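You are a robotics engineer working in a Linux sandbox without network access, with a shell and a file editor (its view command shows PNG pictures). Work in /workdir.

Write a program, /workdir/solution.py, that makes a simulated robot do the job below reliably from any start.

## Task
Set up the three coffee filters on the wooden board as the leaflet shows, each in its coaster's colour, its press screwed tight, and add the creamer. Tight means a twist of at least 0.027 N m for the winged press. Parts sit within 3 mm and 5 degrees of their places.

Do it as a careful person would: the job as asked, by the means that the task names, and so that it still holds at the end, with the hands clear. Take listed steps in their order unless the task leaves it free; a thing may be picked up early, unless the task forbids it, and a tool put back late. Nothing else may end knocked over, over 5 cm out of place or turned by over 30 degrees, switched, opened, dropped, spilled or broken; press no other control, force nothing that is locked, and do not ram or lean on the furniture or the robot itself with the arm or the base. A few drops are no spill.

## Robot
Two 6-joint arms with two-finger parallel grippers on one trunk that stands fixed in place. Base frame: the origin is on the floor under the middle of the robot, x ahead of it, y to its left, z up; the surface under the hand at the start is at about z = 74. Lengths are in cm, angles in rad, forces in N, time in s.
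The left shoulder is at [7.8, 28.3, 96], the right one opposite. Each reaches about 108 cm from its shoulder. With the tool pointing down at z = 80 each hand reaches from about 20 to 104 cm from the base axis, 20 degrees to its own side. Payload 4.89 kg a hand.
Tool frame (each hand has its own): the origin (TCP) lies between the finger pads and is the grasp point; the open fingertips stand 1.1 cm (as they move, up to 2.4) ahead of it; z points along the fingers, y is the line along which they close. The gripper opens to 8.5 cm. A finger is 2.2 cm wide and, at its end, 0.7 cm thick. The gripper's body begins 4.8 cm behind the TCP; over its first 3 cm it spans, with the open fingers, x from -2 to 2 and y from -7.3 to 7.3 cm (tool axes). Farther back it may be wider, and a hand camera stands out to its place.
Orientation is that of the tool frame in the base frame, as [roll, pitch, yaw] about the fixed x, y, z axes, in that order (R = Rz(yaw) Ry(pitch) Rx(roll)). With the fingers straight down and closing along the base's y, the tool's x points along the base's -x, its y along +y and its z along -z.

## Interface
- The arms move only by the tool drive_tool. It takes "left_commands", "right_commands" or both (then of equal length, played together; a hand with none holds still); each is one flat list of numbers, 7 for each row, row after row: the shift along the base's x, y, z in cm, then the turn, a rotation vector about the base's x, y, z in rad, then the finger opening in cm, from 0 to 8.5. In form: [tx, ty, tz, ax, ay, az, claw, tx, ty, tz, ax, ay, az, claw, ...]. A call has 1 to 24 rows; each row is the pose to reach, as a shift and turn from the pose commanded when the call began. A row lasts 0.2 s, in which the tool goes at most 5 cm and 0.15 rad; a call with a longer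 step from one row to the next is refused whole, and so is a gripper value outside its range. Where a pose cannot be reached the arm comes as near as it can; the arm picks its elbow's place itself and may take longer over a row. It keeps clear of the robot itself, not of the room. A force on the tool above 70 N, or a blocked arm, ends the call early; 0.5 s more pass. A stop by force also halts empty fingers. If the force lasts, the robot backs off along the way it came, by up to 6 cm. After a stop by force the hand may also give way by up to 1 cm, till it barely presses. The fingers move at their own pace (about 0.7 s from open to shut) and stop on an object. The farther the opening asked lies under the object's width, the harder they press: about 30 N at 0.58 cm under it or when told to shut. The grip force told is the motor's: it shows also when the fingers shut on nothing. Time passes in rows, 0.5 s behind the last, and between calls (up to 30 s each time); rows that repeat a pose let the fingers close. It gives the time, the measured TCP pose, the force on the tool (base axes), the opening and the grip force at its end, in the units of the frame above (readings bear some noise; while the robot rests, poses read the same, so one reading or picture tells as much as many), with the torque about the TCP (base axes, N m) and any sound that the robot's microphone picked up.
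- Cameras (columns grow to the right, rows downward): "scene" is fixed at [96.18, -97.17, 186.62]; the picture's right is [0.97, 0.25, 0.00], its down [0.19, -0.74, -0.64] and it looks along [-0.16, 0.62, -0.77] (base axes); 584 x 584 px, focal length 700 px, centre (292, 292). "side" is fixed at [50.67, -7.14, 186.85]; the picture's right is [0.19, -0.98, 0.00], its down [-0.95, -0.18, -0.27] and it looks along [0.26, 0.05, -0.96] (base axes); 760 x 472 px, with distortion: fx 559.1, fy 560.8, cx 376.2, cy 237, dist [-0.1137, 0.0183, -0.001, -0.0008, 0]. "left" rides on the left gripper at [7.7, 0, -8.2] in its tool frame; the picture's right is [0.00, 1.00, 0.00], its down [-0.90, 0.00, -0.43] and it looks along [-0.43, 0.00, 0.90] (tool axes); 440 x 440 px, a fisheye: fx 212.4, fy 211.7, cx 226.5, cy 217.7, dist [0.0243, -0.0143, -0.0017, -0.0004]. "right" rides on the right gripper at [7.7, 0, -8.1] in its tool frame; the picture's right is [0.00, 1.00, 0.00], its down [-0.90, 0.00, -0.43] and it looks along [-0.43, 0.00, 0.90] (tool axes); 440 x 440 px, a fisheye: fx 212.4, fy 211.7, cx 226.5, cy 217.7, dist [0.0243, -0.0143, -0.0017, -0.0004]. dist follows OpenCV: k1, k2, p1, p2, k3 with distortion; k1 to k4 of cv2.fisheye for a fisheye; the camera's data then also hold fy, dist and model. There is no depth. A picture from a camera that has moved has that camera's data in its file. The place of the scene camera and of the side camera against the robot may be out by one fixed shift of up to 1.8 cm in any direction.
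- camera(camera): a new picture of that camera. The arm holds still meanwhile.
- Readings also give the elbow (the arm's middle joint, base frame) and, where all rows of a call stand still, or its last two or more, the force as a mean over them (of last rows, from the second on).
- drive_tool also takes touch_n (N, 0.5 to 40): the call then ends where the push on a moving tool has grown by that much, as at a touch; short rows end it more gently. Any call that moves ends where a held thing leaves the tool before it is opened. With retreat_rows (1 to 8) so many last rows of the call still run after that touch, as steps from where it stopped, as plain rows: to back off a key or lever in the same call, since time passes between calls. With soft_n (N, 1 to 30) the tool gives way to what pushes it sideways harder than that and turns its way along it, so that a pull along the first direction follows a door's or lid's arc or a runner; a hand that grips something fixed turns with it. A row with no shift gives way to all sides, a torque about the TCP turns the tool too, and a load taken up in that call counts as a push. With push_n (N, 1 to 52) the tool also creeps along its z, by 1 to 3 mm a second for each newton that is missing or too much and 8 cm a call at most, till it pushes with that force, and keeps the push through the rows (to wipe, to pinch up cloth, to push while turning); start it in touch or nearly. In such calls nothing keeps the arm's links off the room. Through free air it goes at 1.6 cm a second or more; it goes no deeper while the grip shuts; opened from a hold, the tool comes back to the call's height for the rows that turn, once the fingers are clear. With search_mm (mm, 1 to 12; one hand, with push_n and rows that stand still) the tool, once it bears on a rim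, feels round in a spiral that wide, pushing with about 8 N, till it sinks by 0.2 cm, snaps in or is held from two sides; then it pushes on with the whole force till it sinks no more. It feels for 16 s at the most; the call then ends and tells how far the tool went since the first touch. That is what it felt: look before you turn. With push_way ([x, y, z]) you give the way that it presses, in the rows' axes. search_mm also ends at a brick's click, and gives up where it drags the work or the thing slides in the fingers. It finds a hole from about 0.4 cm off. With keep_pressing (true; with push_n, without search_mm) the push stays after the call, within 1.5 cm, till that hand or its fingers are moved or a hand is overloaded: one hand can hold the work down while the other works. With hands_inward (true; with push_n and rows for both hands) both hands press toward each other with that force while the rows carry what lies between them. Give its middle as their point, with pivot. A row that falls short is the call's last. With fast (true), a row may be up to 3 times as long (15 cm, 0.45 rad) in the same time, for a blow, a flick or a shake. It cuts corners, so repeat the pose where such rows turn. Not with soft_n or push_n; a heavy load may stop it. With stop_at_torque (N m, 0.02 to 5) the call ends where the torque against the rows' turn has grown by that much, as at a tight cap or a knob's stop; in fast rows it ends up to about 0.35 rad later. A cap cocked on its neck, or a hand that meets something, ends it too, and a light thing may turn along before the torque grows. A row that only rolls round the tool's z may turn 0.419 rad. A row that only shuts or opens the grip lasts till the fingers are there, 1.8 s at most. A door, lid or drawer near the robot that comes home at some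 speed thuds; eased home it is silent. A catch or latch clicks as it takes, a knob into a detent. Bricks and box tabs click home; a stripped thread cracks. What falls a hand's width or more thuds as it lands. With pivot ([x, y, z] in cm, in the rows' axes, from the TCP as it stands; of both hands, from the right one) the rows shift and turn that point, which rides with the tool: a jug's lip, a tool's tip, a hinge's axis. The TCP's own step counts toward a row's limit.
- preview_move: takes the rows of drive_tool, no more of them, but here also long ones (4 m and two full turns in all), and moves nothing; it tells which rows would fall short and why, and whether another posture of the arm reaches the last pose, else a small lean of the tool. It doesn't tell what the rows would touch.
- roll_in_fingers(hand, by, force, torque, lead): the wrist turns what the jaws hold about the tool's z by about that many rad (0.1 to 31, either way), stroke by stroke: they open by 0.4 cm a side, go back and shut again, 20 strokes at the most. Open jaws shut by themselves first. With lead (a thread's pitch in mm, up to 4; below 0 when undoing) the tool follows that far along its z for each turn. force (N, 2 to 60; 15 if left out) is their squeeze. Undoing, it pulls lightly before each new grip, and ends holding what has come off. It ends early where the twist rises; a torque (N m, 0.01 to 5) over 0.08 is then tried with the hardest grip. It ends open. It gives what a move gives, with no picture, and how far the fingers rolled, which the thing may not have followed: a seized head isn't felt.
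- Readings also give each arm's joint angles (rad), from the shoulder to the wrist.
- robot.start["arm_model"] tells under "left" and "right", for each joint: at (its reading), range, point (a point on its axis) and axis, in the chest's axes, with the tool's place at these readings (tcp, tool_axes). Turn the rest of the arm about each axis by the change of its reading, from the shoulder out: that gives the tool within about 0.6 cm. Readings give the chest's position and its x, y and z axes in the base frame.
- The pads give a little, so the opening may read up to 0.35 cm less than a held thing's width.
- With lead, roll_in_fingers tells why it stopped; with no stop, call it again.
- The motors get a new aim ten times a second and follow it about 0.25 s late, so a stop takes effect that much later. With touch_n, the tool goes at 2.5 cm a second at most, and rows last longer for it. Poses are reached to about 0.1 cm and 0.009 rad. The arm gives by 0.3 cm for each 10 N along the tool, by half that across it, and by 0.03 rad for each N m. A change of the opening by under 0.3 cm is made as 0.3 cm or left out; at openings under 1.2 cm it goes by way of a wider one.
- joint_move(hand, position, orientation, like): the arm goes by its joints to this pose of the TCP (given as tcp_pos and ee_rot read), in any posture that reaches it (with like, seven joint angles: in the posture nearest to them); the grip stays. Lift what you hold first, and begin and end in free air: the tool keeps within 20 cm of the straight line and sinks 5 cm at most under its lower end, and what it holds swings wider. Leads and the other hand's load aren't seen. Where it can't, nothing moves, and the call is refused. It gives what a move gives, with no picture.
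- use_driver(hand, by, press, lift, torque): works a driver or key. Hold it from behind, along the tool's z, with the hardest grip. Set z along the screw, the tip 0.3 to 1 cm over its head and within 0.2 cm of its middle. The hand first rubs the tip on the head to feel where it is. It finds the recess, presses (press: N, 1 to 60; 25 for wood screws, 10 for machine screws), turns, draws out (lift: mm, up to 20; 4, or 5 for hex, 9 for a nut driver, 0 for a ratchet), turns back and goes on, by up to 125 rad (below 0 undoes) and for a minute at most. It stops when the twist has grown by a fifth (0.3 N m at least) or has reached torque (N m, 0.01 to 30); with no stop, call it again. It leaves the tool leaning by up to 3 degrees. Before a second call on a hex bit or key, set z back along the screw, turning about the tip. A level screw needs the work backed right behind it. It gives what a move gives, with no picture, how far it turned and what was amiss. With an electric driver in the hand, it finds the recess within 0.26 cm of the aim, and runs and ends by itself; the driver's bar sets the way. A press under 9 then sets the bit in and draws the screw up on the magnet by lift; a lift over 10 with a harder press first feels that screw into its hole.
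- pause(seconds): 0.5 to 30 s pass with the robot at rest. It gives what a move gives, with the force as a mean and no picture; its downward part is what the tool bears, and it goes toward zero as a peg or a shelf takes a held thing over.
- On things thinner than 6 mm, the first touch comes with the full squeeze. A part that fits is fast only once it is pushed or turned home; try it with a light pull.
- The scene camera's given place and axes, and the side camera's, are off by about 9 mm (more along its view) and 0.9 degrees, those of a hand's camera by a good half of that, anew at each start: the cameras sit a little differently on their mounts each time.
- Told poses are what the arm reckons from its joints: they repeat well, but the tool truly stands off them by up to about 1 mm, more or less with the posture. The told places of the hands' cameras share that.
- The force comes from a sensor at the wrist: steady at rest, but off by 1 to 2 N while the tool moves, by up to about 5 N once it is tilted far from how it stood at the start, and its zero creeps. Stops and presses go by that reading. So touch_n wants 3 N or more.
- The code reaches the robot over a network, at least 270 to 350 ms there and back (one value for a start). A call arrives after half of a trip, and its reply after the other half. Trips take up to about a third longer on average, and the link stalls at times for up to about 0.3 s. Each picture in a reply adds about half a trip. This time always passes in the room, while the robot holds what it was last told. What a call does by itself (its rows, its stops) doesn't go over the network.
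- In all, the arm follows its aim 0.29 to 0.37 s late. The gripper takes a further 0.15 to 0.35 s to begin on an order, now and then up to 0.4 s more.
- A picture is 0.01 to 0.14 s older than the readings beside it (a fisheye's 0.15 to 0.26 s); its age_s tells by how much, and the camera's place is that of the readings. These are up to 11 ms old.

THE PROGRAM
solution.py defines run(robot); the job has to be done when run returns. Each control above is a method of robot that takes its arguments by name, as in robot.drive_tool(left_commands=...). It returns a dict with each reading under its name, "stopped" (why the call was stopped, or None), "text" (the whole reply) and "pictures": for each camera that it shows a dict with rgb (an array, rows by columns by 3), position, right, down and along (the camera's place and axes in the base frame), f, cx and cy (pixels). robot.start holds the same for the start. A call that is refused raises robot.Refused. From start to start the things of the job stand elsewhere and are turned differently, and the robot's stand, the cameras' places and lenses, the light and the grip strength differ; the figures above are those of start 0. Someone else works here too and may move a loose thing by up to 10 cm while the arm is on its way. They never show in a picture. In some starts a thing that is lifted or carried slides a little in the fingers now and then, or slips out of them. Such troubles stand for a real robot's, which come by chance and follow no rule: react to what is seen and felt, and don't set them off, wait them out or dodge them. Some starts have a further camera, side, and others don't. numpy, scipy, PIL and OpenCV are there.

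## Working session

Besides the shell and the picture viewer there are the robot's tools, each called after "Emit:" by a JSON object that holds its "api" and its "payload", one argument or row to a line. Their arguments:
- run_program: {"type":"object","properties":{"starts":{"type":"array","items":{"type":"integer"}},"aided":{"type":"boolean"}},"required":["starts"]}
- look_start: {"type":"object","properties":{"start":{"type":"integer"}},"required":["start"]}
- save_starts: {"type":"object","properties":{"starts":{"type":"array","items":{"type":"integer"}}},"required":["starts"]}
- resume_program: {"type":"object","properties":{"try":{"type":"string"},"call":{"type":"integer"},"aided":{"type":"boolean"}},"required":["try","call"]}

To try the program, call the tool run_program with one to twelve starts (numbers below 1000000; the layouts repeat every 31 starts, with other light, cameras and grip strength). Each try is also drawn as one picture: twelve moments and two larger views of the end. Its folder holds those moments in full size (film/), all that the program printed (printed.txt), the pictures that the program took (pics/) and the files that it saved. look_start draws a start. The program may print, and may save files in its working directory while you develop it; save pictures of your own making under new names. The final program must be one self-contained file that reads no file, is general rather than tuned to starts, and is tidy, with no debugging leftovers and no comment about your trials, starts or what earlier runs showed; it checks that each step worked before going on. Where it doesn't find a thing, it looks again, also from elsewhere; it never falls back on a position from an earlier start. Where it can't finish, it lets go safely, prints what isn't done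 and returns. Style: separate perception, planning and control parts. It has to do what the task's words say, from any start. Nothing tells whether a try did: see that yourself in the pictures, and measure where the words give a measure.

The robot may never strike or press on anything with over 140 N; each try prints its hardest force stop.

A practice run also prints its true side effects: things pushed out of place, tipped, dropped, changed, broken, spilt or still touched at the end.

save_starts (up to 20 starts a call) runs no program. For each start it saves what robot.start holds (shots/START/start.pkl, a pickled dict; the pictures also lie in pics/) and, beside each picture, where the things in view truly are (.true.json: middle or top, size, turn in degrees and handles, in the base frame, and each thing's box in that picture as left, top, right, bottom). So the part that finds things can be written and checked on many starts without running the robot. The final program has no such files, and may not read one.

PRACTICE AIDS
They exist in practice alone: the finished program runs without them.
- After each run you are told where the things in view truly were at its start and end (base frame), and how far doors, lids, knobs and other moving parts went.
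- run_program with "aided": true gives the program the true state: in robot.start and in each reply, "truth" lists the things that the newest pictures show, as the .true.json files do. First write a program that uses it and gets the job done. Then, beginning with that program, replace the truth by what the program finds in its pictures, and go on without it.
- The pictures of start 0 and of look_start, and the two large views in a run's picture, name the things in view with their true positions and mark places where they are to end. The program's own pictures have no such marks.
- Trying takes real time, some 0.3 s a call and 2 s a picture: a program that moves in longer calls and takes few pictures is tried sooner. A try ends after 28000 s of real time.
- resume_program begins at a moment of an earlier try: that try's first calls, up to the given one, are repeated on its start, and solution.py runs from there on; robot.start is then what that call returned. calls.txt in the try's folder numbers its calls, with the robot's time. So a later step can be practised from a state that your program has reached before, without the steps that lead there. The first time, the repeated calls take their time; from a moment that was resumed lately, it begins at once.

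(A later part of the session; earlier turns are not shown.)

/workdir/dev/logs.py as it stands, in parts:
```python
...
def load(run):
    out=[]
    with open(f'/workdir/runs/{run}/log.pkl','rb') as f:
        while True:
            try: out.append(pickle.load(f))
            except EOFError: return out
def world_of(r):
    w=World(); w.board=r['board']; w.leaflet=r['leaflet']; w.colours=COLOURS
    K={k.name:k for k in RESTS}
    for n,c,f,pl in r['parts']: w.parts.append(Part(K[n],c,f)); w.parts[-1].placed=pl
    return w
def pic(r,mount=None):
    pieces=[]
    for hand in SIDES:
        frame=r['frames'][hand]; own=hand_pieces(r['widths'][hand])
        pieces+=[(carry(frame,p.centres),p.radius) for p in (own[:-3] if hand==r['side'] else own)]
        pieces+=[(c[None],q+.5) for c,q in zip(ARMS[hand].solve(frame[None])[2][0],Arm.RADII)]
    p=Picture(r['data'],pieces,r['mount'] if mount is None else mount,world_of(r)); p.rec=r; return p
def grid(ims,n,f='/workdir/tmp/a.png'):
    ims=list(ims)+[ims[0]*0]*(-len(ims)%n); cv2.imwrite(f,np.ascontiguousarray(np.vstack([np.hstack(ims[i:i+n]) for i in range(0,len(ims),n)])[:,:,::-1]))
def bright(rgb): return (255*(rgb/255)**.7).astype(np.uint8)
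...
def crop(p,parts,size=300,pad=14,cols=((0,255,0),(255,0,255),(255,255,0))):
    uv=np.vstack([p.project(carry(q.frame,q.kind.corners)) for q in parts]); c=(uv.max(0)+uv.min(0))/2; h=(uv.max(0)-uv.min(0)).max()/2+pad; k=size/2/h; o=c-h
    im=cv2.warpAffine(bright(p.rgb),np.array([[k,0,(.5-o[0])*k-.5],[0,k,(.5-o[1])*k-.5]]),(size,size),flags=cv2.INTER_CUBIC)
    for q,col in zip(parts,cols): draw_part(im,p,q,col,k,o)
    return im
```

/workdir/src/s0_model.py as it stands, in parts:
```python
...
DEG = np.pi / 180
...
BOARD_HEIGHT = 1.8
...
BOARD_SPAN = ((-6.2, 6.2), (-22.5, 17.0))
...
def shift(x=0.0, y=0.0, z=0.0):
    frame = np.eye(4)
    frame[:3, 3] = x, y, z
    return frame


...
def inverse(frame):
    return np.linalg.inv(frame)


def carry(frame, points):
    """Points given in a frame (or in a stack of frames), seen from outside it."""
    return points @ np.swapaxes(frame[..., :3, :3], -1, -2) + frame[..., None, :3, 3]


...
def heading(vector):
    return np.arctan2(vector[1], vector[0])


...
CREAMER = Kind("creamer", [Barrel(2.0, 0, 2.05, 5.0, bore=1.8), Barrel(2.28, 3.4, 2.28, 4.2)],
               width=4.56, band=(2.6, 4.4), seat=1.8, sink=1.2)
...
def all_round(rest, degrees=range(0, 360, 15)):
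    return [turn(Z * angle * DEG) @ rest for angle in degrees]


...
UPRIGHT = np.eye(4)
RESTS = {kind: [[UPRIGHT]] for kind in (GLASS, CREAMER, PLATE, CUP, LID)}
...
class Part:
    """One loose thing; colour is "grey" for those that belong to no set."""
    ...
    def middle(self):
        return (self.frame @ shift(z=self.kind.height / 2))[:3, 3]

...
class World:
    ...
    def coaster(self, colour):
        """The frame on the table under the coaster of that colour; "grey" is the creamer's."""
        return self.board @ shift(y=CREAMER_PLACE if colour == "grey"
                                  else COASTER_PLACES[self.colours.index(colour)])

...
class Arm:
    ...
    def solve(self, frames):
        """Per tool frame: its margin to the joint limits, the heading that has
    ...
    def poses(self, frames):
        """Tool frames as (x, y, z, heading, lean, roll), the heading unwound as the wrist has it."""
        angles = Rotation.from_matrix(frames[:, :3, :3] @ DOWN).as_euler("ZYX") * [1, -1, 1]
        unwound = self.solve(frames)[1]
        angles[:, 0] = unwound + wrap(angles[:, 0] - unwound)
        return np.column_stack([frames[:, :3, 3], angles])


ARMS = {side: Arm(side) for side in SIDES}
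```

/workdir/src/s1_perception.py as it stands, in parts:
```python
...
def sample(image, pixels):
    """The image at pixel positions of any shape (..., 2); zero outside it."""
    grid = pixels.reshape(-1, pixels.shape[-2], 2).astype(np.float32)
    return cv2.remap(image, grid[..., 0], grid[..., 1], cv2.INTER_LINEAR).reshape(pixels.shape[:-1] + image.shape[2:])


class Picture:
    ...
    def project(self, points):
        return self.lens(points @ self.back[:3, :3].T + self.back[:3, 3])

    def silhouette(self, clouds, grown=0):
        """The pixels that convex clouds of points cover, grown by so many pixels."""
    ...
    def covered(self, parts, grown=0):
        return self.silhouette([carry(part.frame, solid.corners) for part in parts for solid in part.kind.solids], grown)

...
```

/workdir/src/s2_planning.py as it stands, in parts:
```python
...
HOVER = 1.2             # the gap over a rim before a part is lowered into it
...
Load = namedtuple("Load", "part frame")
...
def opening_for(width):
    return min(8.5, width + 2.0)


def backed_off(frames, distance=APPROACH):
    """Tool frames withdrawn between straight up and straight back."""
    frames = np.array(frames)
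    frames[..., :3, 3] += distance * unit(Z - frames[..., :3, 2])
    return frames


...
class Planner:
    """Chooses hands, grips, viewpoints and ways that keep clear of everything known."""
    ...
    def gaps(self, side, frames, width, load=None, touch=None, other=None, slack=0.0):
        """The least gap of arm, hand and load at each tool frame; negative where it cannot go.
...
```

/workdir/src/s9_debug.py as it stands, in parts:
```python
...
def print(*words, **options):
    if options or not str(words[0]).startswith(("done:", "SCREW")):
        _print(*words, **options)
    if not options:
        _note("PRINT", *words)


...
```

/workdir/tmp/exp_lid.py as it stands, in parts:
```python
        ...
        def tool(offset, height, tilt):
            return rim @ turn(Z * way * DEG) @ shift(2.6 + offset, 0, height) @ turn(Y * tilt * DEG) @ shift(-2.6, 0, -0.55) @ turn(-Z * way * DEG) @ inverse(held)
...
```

Emit:
{"api": "resume_program", "payload": {
  "try": "020_start12",
  "call": 546,
  "aided": true
}}

```text
start 12: the program ran to its end; ended at 1274 s after 55 calls; force stops 0; side effects: phin press1 is still touched; picture: runs/022_start12/film.png
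truly, at the start (base frame, cm): short glass middle [83.7, 35.3, 77.8], turned -3.0 degrees; red drip plate middle [84.7, -12.4, 74.9], turned -88.0 degrees; red brewing cup middle [73.5, -41.7, 76.7], turned 120.0 degrees; red phin lid middle [83.5, 22.4, 75.9], turned -25.0 degrees; short glass middle [51.6, 11.8, 77.8], turned -177.0 degrees; gold drip plate middle [86.0, -29.0, 74.9], turned -82.0 degrees; gold brewing cup middle [91.3, -53.2, 76.7], turned -99.0 degrees; gold phin lid middle [59.6, 1.8, 75.9], turned -83.0 degrees; short glass middle [96.2, 19.9, 77.8], turned -84.0 degrees; blue drip plate middle [86.5, -1.0, 74.9], turned -90.0 degrees; blue brewing cup middle [85.4, -63.6, 76.7], turned 71.0 degrees; blue phin lid middle [73.6, 19.3, 75.9], turned -138.0 degrees; china creamer middle [70.8, 34.4, 76.5], turned -43.0 degrees; winged press middle [82.4, -47.1, 75.6], turned -117.0 degrees; winged press middle [104.1, -36.6, 75.6], turned 44.0 degrees; winged press middle [59.6, -20.9, 75.6], turned 5.0 degrees
truly, at the end (base frame, cm): short glass middle [73.1, -20.4, 79.6], turned -116.0 degrees; red drip plate middle [73.0, 0.6, 83.6], turned 109.0 degrees; red brewing cup middle [73.0, 0.6, 86.3], turned -90.0 degrees; red phin lid middle [83.5, 22.4, 75.9], turned -25.0 degrees; short glass middle [73.0, 0.5, 79.6], turned -151.0 degrees; gold drip plate middle [73.0, -10.0, 83.6], turned -119.0 degrees; gold brewing cup middle [73.0, -10.0, 86.3], turned -90.0 degrees; gold phin lid middle [59.6, 1.8, 75.9], turned -83.0 degrees; short glass middle [73.0, -9.9, 79.6], turned -154.0 degrees; blue drip plate middle [73.3, -20.3, 83.6], turned -143.0 degrees; blue brewing cup middle [73.4, -20.3, 86.3], turned 93.0 degrees; blue phin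 lid middle [73.6, 19.3, 75.9], turned -138.0 degrees; china creamer middle [73.0, -28.0, 78.3], turned -148.0 degrees; winged press middle [73.0, 0.6, 87.4], turned 45.0 degrees; winged press middle [73.4, -20.3, 87.3], turned 173.0 degrees; winged press middle [73.0, -10.0, 87.4], turned -89.0 degrees
[(' gla', -110.0), ('drip', -20.0), ('brew', -121.0), ('d pr', -41.0)]
4 0.02 turned 12.0 Fz 4.2 Tz [-0.01] 
4 0.03 turned 11.7 Fz 4.2 Tz [-0.03] 
4 0.045 turned 7.2 Fz 1.6 Tz [-0.01] stopped in row 3 (ri
4 0.06 turned 11.8 Fz 4.8 Tz [-0.02] 
[(' gla', -110.0), ('drip', -60.0), ('brew', -164.0), ('d pr', -84.0)]
8 0.04 turned 0.4 Fz 1.6 Tz [-0.04] stopped in row 2 (ri
8 0.06 turned 11.7 Fz 7.6 Tz [-0.01] 
8 0.08 turned 12.0 Fz 6.8 Tz [-0.01] 
8 0.11 turned 12.1 Fz 8.9 Tz [-0.01] 
[(' gla', -111.0), ('drip', -91.0), ('brew', 159.0), ('d pr', -120.0)]
   still [-0.04, -0.03, -0.04, -0.02, -0.04, -0.03] -0.033 0.5
   still [-0.01, -0.02, -0.02, -0.01, -0.01, -0.02] -0.015 0.7
14 0.05 turned 0.5 Fz 1.8 Tz [-0.04] stopped in row 2 (ri
14 0.08 turned 2.6 Fz 2.0 Tz [-0.04] stopped in row 3 (ri
14 0.11 turned 10.4 Fz 2.2 Tz [-0.04] stopped in row 4 (ri
14 0.15 turned 12.0 Fz 14.1 Tz [0.02] 
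14 0.2 turned 11.7 Fz 14.5 Tz [0.01] 
[(' gla', -113.0), ('drip', -121.0), ('brew', 122.0), ('d pr', -158.0)]
22 0.1 turned 0.9 Fz 2.2 Tz [-0.05] stopped in row 2 (ri
22 0.15 turned 4.6 Fz 4.5 Tz [-0.06] stopped in row 3 (ri
22 0.2 turned 11.6 Fz 22.4 Tz [0.03] 
22 0.3 turned 12.0 Fz 20.4 Tz [0.03] 
[(' gla', -116.0), ('drip', -143.0), ('brew', 93.0), ('d pr', 173.0)]
```

```bash
cd /workdir/dev && cat > t_board.py <<'E'
from logs import *
ims=[]
for run,i in (('020_start8',25),('020_start8',52),('020_start11',35),('020_start3',43),('020_start7',50),('020_start12',145)):
    L=load(run); r=L[i]; p=pic(r); w=world_of(r)
    (f,b),(ri,le)=BOARD_SPAN
    m=p.silhouette([carry(w.board,np.array([(x,y,BOARD_HEIGHT) for x in (f+1,b-1) for y in (a,a+5)])) for a in np.arange(ri+1,le-5,2)])&p.clear&~p.covered(w.parts,3)
    print(run,i,np.percentile(p.hues[m],[15,50,85],axis=0).round(2).tolist())
    t=p.tints; im=np.dstack([t['red']+t['gold']+.7*t['grey'],t['gold']+.7*t['grey'],t['blue']+.7*t['grey']])
    ims+=[np.vstack([cv2.resize(bright(p.rgb),(300,300)),cv2.resize((np.clip(im,0,1)*255).astype(np.uint8),(300,300))])]
grid(ims,6)
print([t for t in load('020_start8')[52]['truth'] if 'glass' in t['name']][:1])
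E
python3 t_board.py
```

```text
020_start8 25 [[-0.12, -0.19, -1.02], [0.04, 0.08, -0.76], [0.09, 0.22, -0.09]]
020_start8 52 [[-0.1, 0.06, -0.89], [-0.0, 0.19, -0.61], [0.09, 0.28, -0.3]]
020_start11 35 [[-0.16, 0.05, -1.02], [0.03, 0.12, -0.73], [0.07, 0.3, -0.41]]
020_start3 43 [[-0.04, -0.41, -0.9], [0.05, 0.12, -0.56], [0.09, 0.23, -0.36]]
020_start7 50 [[-0.07, 0.11, -0.92], [-0.02, 0.24, -0.47], [0.13, 0.28, -0.21]]
020_start12 145 [[-0.06, 0.16, -0.9], [-0.01, 0.23, -0.6], [0.05, 0.26, -0.38]]
[{'name': 'short glass', 'centre': [78.1, -10.0, 79.6], 'size': [5.7, 5.7, 7.5], 'yaw': -135.0, 'tilt': 0, 'foot_top_z': [75.8, 83.3]}]
```

View /workdir/tmp/a.png

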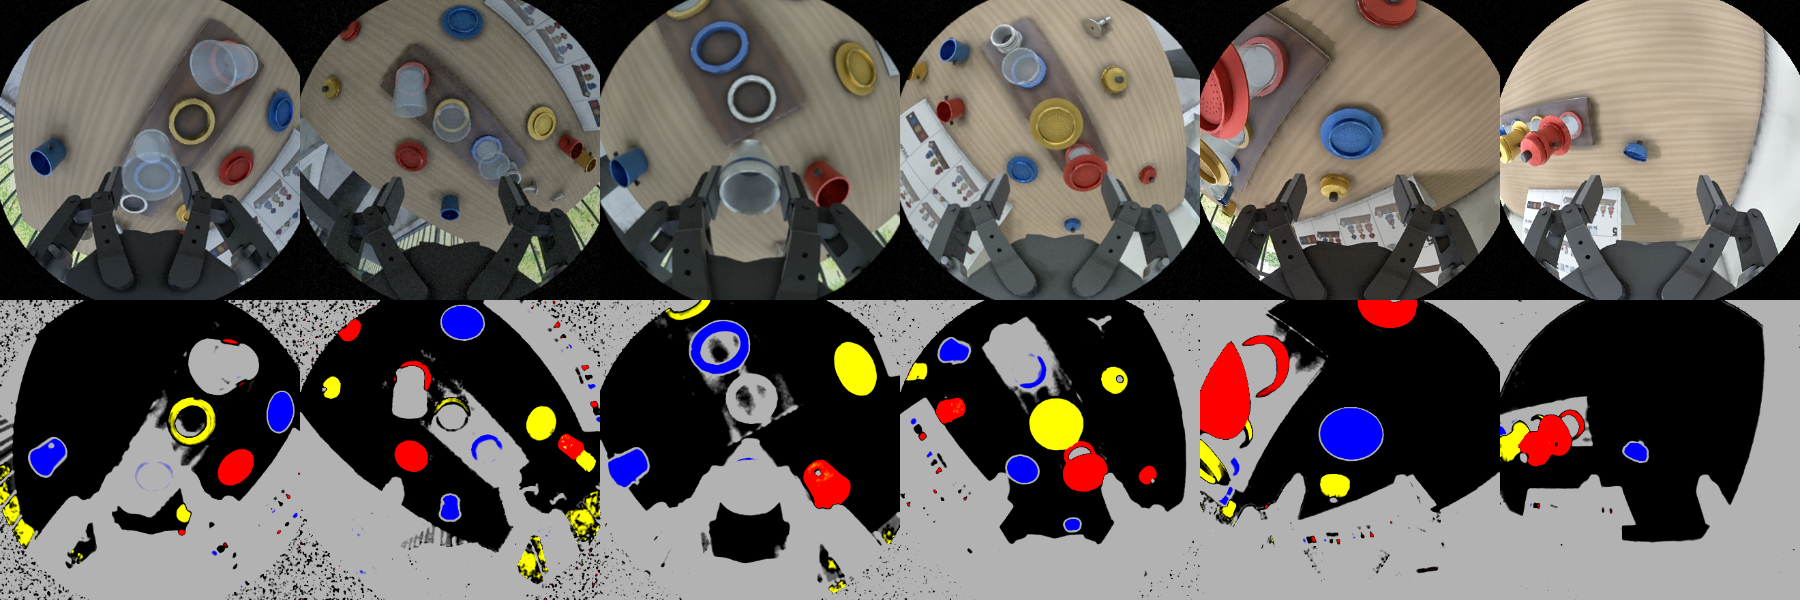

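```bash
cd /workdir/dev && cat > t_reach.py <<'E'
from logs import *
K={k.name:k for k in RESTS}
def why(run,i,colour,tilt=0):
    r=load(run)[i]; w=world_of(r); pl=Planner(w); side=r['side']; tool=r['frames'][side]
    part=min((p for p in w.parts if p.kind.name==r['load'][0]),key=lambda p:np.linalg.norm(p.middle-tool[:3,3]))
    ld=Load(part,r['load'][1]); kind=part.kind; spot=w.coaster(colour)@shift(z=kind.seat)
    bearers=tuple(p for p in w.parts if p.placed and np.linalg.norm(p.middle[:2]-spot[:2,3])<2)
    frames=spot@np.array(all_round(UPRIGHT))@inverse(ld.frame); wd=r['widths'][side]
    m=lambda f:ARMS[side].solve(f)[0]
    hv=shift(z=kind.sink+HOVER)@frames
    T=np.column_stack([ARMS[side].poses(frames)[:,3:5]/DEG,m(frames),m(hv),m(backed_off(frames)),pl.gaps(side,frames,wd,ld,bearers,slack=9),pl.gaps(side,backed_off(frames),opening_for(wd),None,(*bearers,part),slack=9)])
    print(run,i,side,kind.name); print(T[np.argsort(-T[:,2:5].min(1))[:4]])
why('020_start4',29,'grey'); why('020_start8',34,'grey')
for i,r in enumerate(load('020_start8')):
    if r['where'].startswith('aim') and 1320<r['time']<1345: why('020_start8',i,'blue')
E
python3 t_reach.py; cat loads.py | head -30; python3 loads.py 020_start3 020_start7 020_start8 020_start11 020_start12 | cut -c1-400
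```

```text
020_start4 29 left creamer
[[-44.91  14.9    0.27   0.24   0.28   1.41  -0.54]
 [-59.91  14.9    0.25   0.22   0.25   1.41  -0.88]
 [-29.91  14.9    0.23   0.21   0.24   1.41  -0.21]
 [-74.91  14.9    0.16   0.12   0.15   1.41  -0.88]]
020_start8 34 left creamer
[[-45.36  25.12   0.29   0.28   0.39   1.41   1.96]
 [-60.36  25.12   0.25   0.24   0.35   1.41   2.57]
 [-30.36  25.12   0.24   0.23   0.35   1.41   1.69]
 [-75.36  25.12   0.11   0.08   0.21   1.41   2.9 ]]
020_start8 234 left drip plate
[[-45.17  15.3    0.38   0.36   0.35   2.44   1.85]
 [-30.17  15.3    0.37   0.34   0.34   2.49   1.42]
 [-60.17  15.3    0.36   0.33   0.32   2.39   2.06]
 [-15.17  15.3    0.31   0.28   0.26   2.37   1.37]]
from logs import *
KN={"glass":GLASS,"plate":PLATE,"cup":CUP,"lid":LID,"creamer":CREAMER,"press":PRESS}
def true_of(part,truth):
    best=None
    for t in truth or []:
        w=t["name"].split()
        if KN.get(w[-1]) is part.kind and part.colour in (w[0],"grey"):
            d=np.array(t["centre"])-part.middle
            if best is None or np.linalg.norm(d)<np.linalg.norm(best[0]): best=(d,t)
    return best
def episodes(run):
    L=load(run); eps=[]; cur=None
    for r in L:
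        if r['load'] is None: cur=None; continue
        if cur is None: cur=[]; eps.append(cur)
        cur.append(r)
    return eps
def held_part(r,w):
    f=r['frames'][r['side']]@r['load'][1]
    return min(w.parts,key=lambda p:np.abs(p.frame-f).sum())
if __name__=='__main__':
  np.set_printoptions(suppress=True,linewidth=200,precision=2)
  for run in sys.argv[1:]:
    for ep in episodes(run):
        first=ep[0]['load'][1]; out=[]
        for r in ep:
            w=world_of(r); p=held_part(r,w); tool=r['frames'][r['side']]
            q=Part(p.kind,p.colour,tool@first); t=true_of(q,r['truth'])
            if t is None: continue
            out.append((r['index'],(tool[:3,:3].T@t[0]).round(1),t[1]['tilt'],round(tilt_of(q.frame)/DEG)))
020_start3 press 163 [ 0.3 -0.  -0.2] 0/0
020_start7 press 92 [0.7 0.  1.2] 102/101 | 93 [0.7 0.  1.2] 101/101
020_start8 glass 25 [-0.  -0.1  2.1] 0/0 | 26 [ 0.2 -0.   2.1] 2/0 | 27 [0.2 0.  2.1] 2/0 | 28 [0.1 0.  2.1] 1/1 | 29 [ 0.2 -0.   2.1] 1/2
020_start8 creamer 33 [ 0.2 -0.   0. ] 3/0 | 34 [ 0.1  0.  -0.1] 4/0 | 35 [ 0.1  0.  -0.1] 4/0 | 36 [ 0.2 -0.  -0.1] 3/0
020_start8 drip plate 48 [-0.1 -0.   0. ] 0/0 | 49 [-0.1 -0.  -0. ] 0/0 | 50 [-0. -0. -0.] 0/0
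020_start8 drip plate 56 [-0.  0.  0.] 0/0 | 57 [-0. -0.  0.] 0/0 | 58 [ 0. -0.  0.] 0/0
020_start8 drip plate 234 [ 0.  -0.1 -0. ] 0/0 | 235 [ 0. -0. -0.] 0/0 | 236 [ 0.  -0.  -0.1] 1/1
020_start8 drip plate 262 [-0.  -0.1 -0. ] 0/0 | 263 [-0.   0.  -0.1] 0/0 | 264 [-0.   0.1  0. ] 0/0
020_start8 drip plate 290 [-0.1  0.  -0. ] 0/0 | 291 [-0. -0. -0.] 0/0 | 292 [-0. -0.  0.] 0/0
020_start11 creamer 29 [ 0.1 -0.1 -0. ] 0/0 | 30 [ 0.1 -0.1  0. ] 2/0 | 31 [ 0.1 -0.1  0. ] 5/8 | 32 [ 0.1 -0.1 -0.1] 5/8 | 33 [ 0.1 -0.  -0.1] 5/8
020_start11 creamer 42 [ 0.2 -0.1 -0.1] 0/0 | 43 [ 0.2 -0.1 -0. ] 0/0 | 44 [ 0.3 -0.  -0. ] 2/2
020_start11 creamer 48 [ 0.1 -0.  -0.1] 0/0 | 49 [ 0.2 -0.1  0. ] 0/0 | 50 [ 0.1 -0.1 -0. ] 0/0
020_start11 press 103 [ 0.3 -0.1 -0.4] 1/0
020_start11 press 143 [ 0.2  0.1 -0.3] 1/0
020_start11 press 196 [ 0.2 -0.2  0.2] 110/110
020_start11 press 204 [ 0.2 -0.1  0.2] 110/110
020_start12 press 61 [ 0.3  0.  -0.3] 7/0
020_start12 lid 160 [-0.1  0.1 -0. ] 0/0 | 161 [-0.1 -0.   0. ] 1/1 | 162 [-0.1 -0.  -0. ] 2/1
```

```bash
cd /workdir/dev && cat > t_cream.py <<'E'
from loads import *
ims=[]
for run,i in (('020_start11',28),('020_start4',28),('020_start8',32),('020_start11',27),('020_start4',29),('020_start8',41)):
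    r=load(run)[i]; p=pic(r); t=[t for t in r['truth'] if 'creamer' in t['name']][0]
    q=Part(CREAMER,'grey',shift(*t['centre'])@shift(z=-2.5)); ims.append(crop(p,[q],440,10)); print(t)
grid(ims,3)
E
python3 t_cream.py | head -2
```

```text
{'name': 'china creamer', 'centre': [90.5, 40.6, 76.5], 'size': [4.6, 4.5, 5.0], 'yaw': -48.0, 'tilt': 0, 'foot_top_z': [74.0, 79.0]}
{'name': 'china creamer', 'centre': [89.1, 29.3, 76.5], 'size': [4.6, 4.5, 5.0], 'yaw': 175.0, 'tilt': 0, 'foot_top_z': [74.0, 79.0]}
```

View /workdir/tmp/a.png

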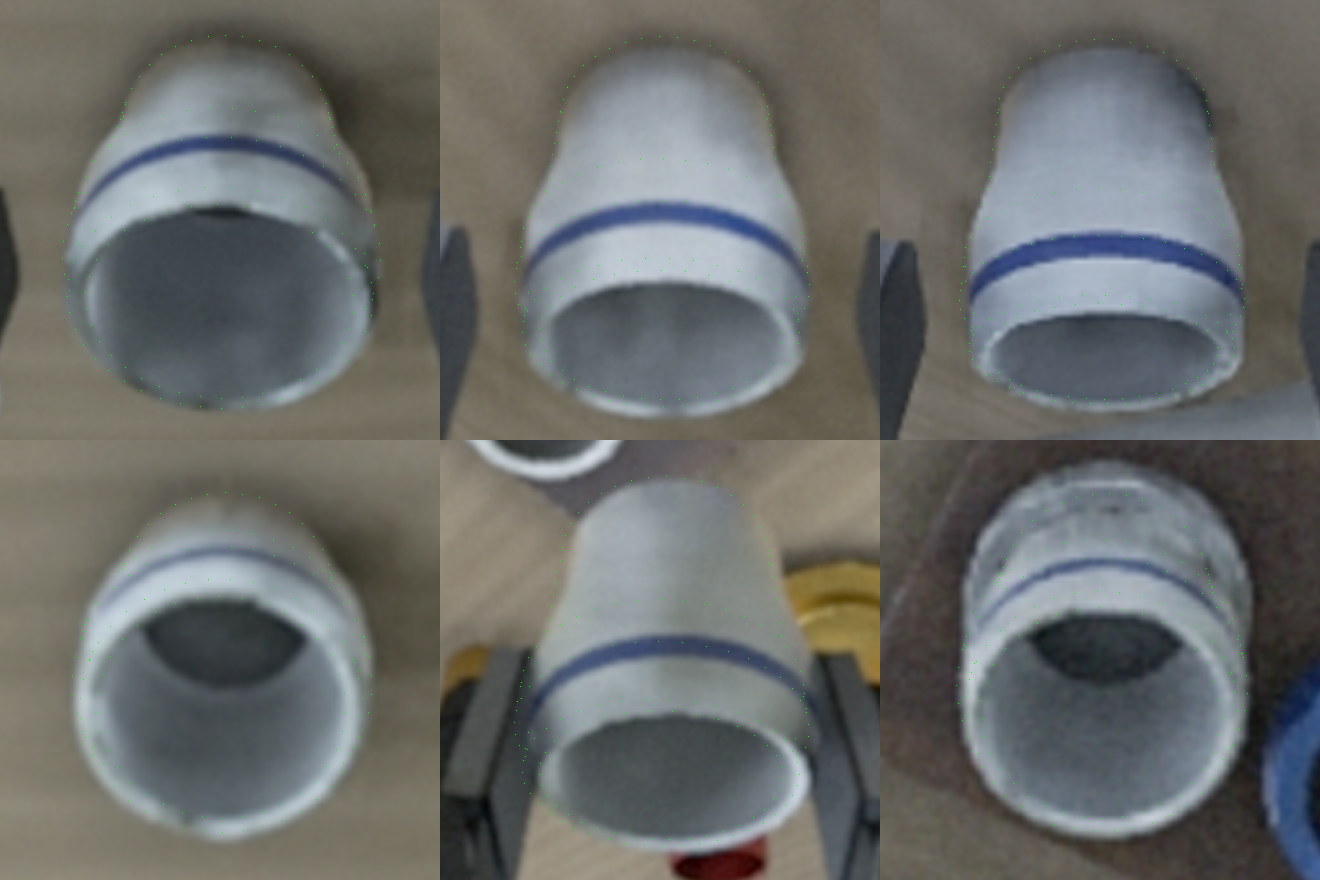

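```bash
cd /workdir/dev && cat > t_cream2.py <<'E'
from loads import *
import glob,os
S=[]
for d in sorted(glob.glob('/workdir/runs/020_*')+glob.glob('/workdir/runs/015_*')):
    for r in load(os.path.basename(d))[19:60]:
        t=[t for t in r['truth'] or [] if 'creamer' in t['name']]
        if t and t[0]['tilt']==0 and r['where'].startswith('pick') and np.linalg.norm(np.array(t[0]['centre'])-r['frames'][r['side']][:3,3])<4.5:
            S.append((pic(r),shift(*t[0]['centre'])@shift(z=-2.5)))
print(len(S))
# unwrap: colour along the near side and silhouette radius per height
zs=np.arange(2.5,5.0,0.05); prof=[]
for p,f in S:
    e=p.eye-f[:3,3]; a=heading(e)+np.linspace(-.5,.5,9); r=np.interp(zs,[2.2,3.6,4.1,5],[2.0,2.27,2.26,2.05])
    pts=f[:3,3]+np.stack([r[:,None]*np.cos(a),r[:,None]*np.sin(a),zs[:,None]+0*a],-1)
    c=sample(p.image,p.project(pts)).mean(1); b=c[:,2]/c[:,0]; b=(b-np.median(b)); prof.append(b/b.max())
    above=zs[prof[-1]>.5]; print('stripe',above.min().round(2),above.max().round(2),end=' | ')
print()
# flank radius per height
for z in np.arange(0.3,5,0.4):
    rs=np.arange(1.6,2.6,0.02); acc=0
    for p,f in S:
        e=p.eye-f[:3,3]
        for s in(-1,1):
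            a=heading(e)+s*np.arccos(rs/np.hypot(*e[:2])); pts=f[:3,3]+np.column_stack([rs*np.cos(a),rs*np.sin(a),0*a+z])
            h=sample(p.hues,p.project(pts)[None])[0]; g=-np.gradient(h[:,1]-h[:,0]); acc=acc+g
    print(round(z,1),round(rs[np.convolve(acc,np.ones(7),'same').argmax()],2),end=' | ')
print()
for name,z,rs,side in(('foot',0,np.arange(1.5,2.4,.02),0),('rim far',5,np.arange(1.5,2.4,.02),np.pi),('rim near',5,np.arange(1.5,2.4,.02),0)):
    acc=0
    for p,f in S:
        a=heading(p.eye-f[:3,3])+side+np.linspace(-.6,.6,9)
        pts=f[:3,3]+np.stack([rs[:,None]*np.cos(a),rs[:,None]*np.sin(a),z+0*rs[:,None]+0*a],-1)
        c=sample(p.image,p.project(pts)).mean(1); acc=acc+np.linalg.norm(np.gradient(c,axis=0),axis=1)
    k=[i for i in range(1,len(rs)-1) if acc[i]>=acc[i-1] and acc[i]>acc[i+1]]; print(name,[(round(rs[i],2),round(acc[i],2)) for i in k])
E
python3 t_cream2.py | sed 's/np.float[0-9]*//g'
```

```text
19
stripe 4.1 4.3 | stripe 4.25 4.45 | stripe 4.2 4.4 | stripe 4.25 4.4 | stripe 4.25 4.45 | stripe 4.2 4.35 | stripe 4.15 4.35 | stripe 4.2 4.35 | stripe 4.35 4.5 | stripe 4.25 4.4 | stripe 4.25 4.45 | stripe 4.2 4.4 | stripe 4.2 4.4 | stripe 4.25 4.4 | stripe 4.35 4.55 | stripe 4.2 4.35 | stripe 4.15 4.4 | stripe 4.2 4.4 | stripe 4.15 4.3 | 
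0.3 1.8 | 0.7 1.88 | 1.1 1.98 | 1.5 2.06 | 1.9 2.14 | 2.3 2.18 | 2.7 2.22 | 3.1 2.24 | 3.5 2.2 | 3.9 2.2 | 4.3 2.22 | 4.7 2.18 | 
foot [((1.8), (0.54)), ((2.0), (0.27)), ((2.04), (0.28)), ((2.28), (0.37))]
rim far [((1.92), (0.75)), ((2.1), (0.74)), ((2.18), (0.73)), ((2.32), (0.72))]
rim near [((1.66), (2.38))]
```

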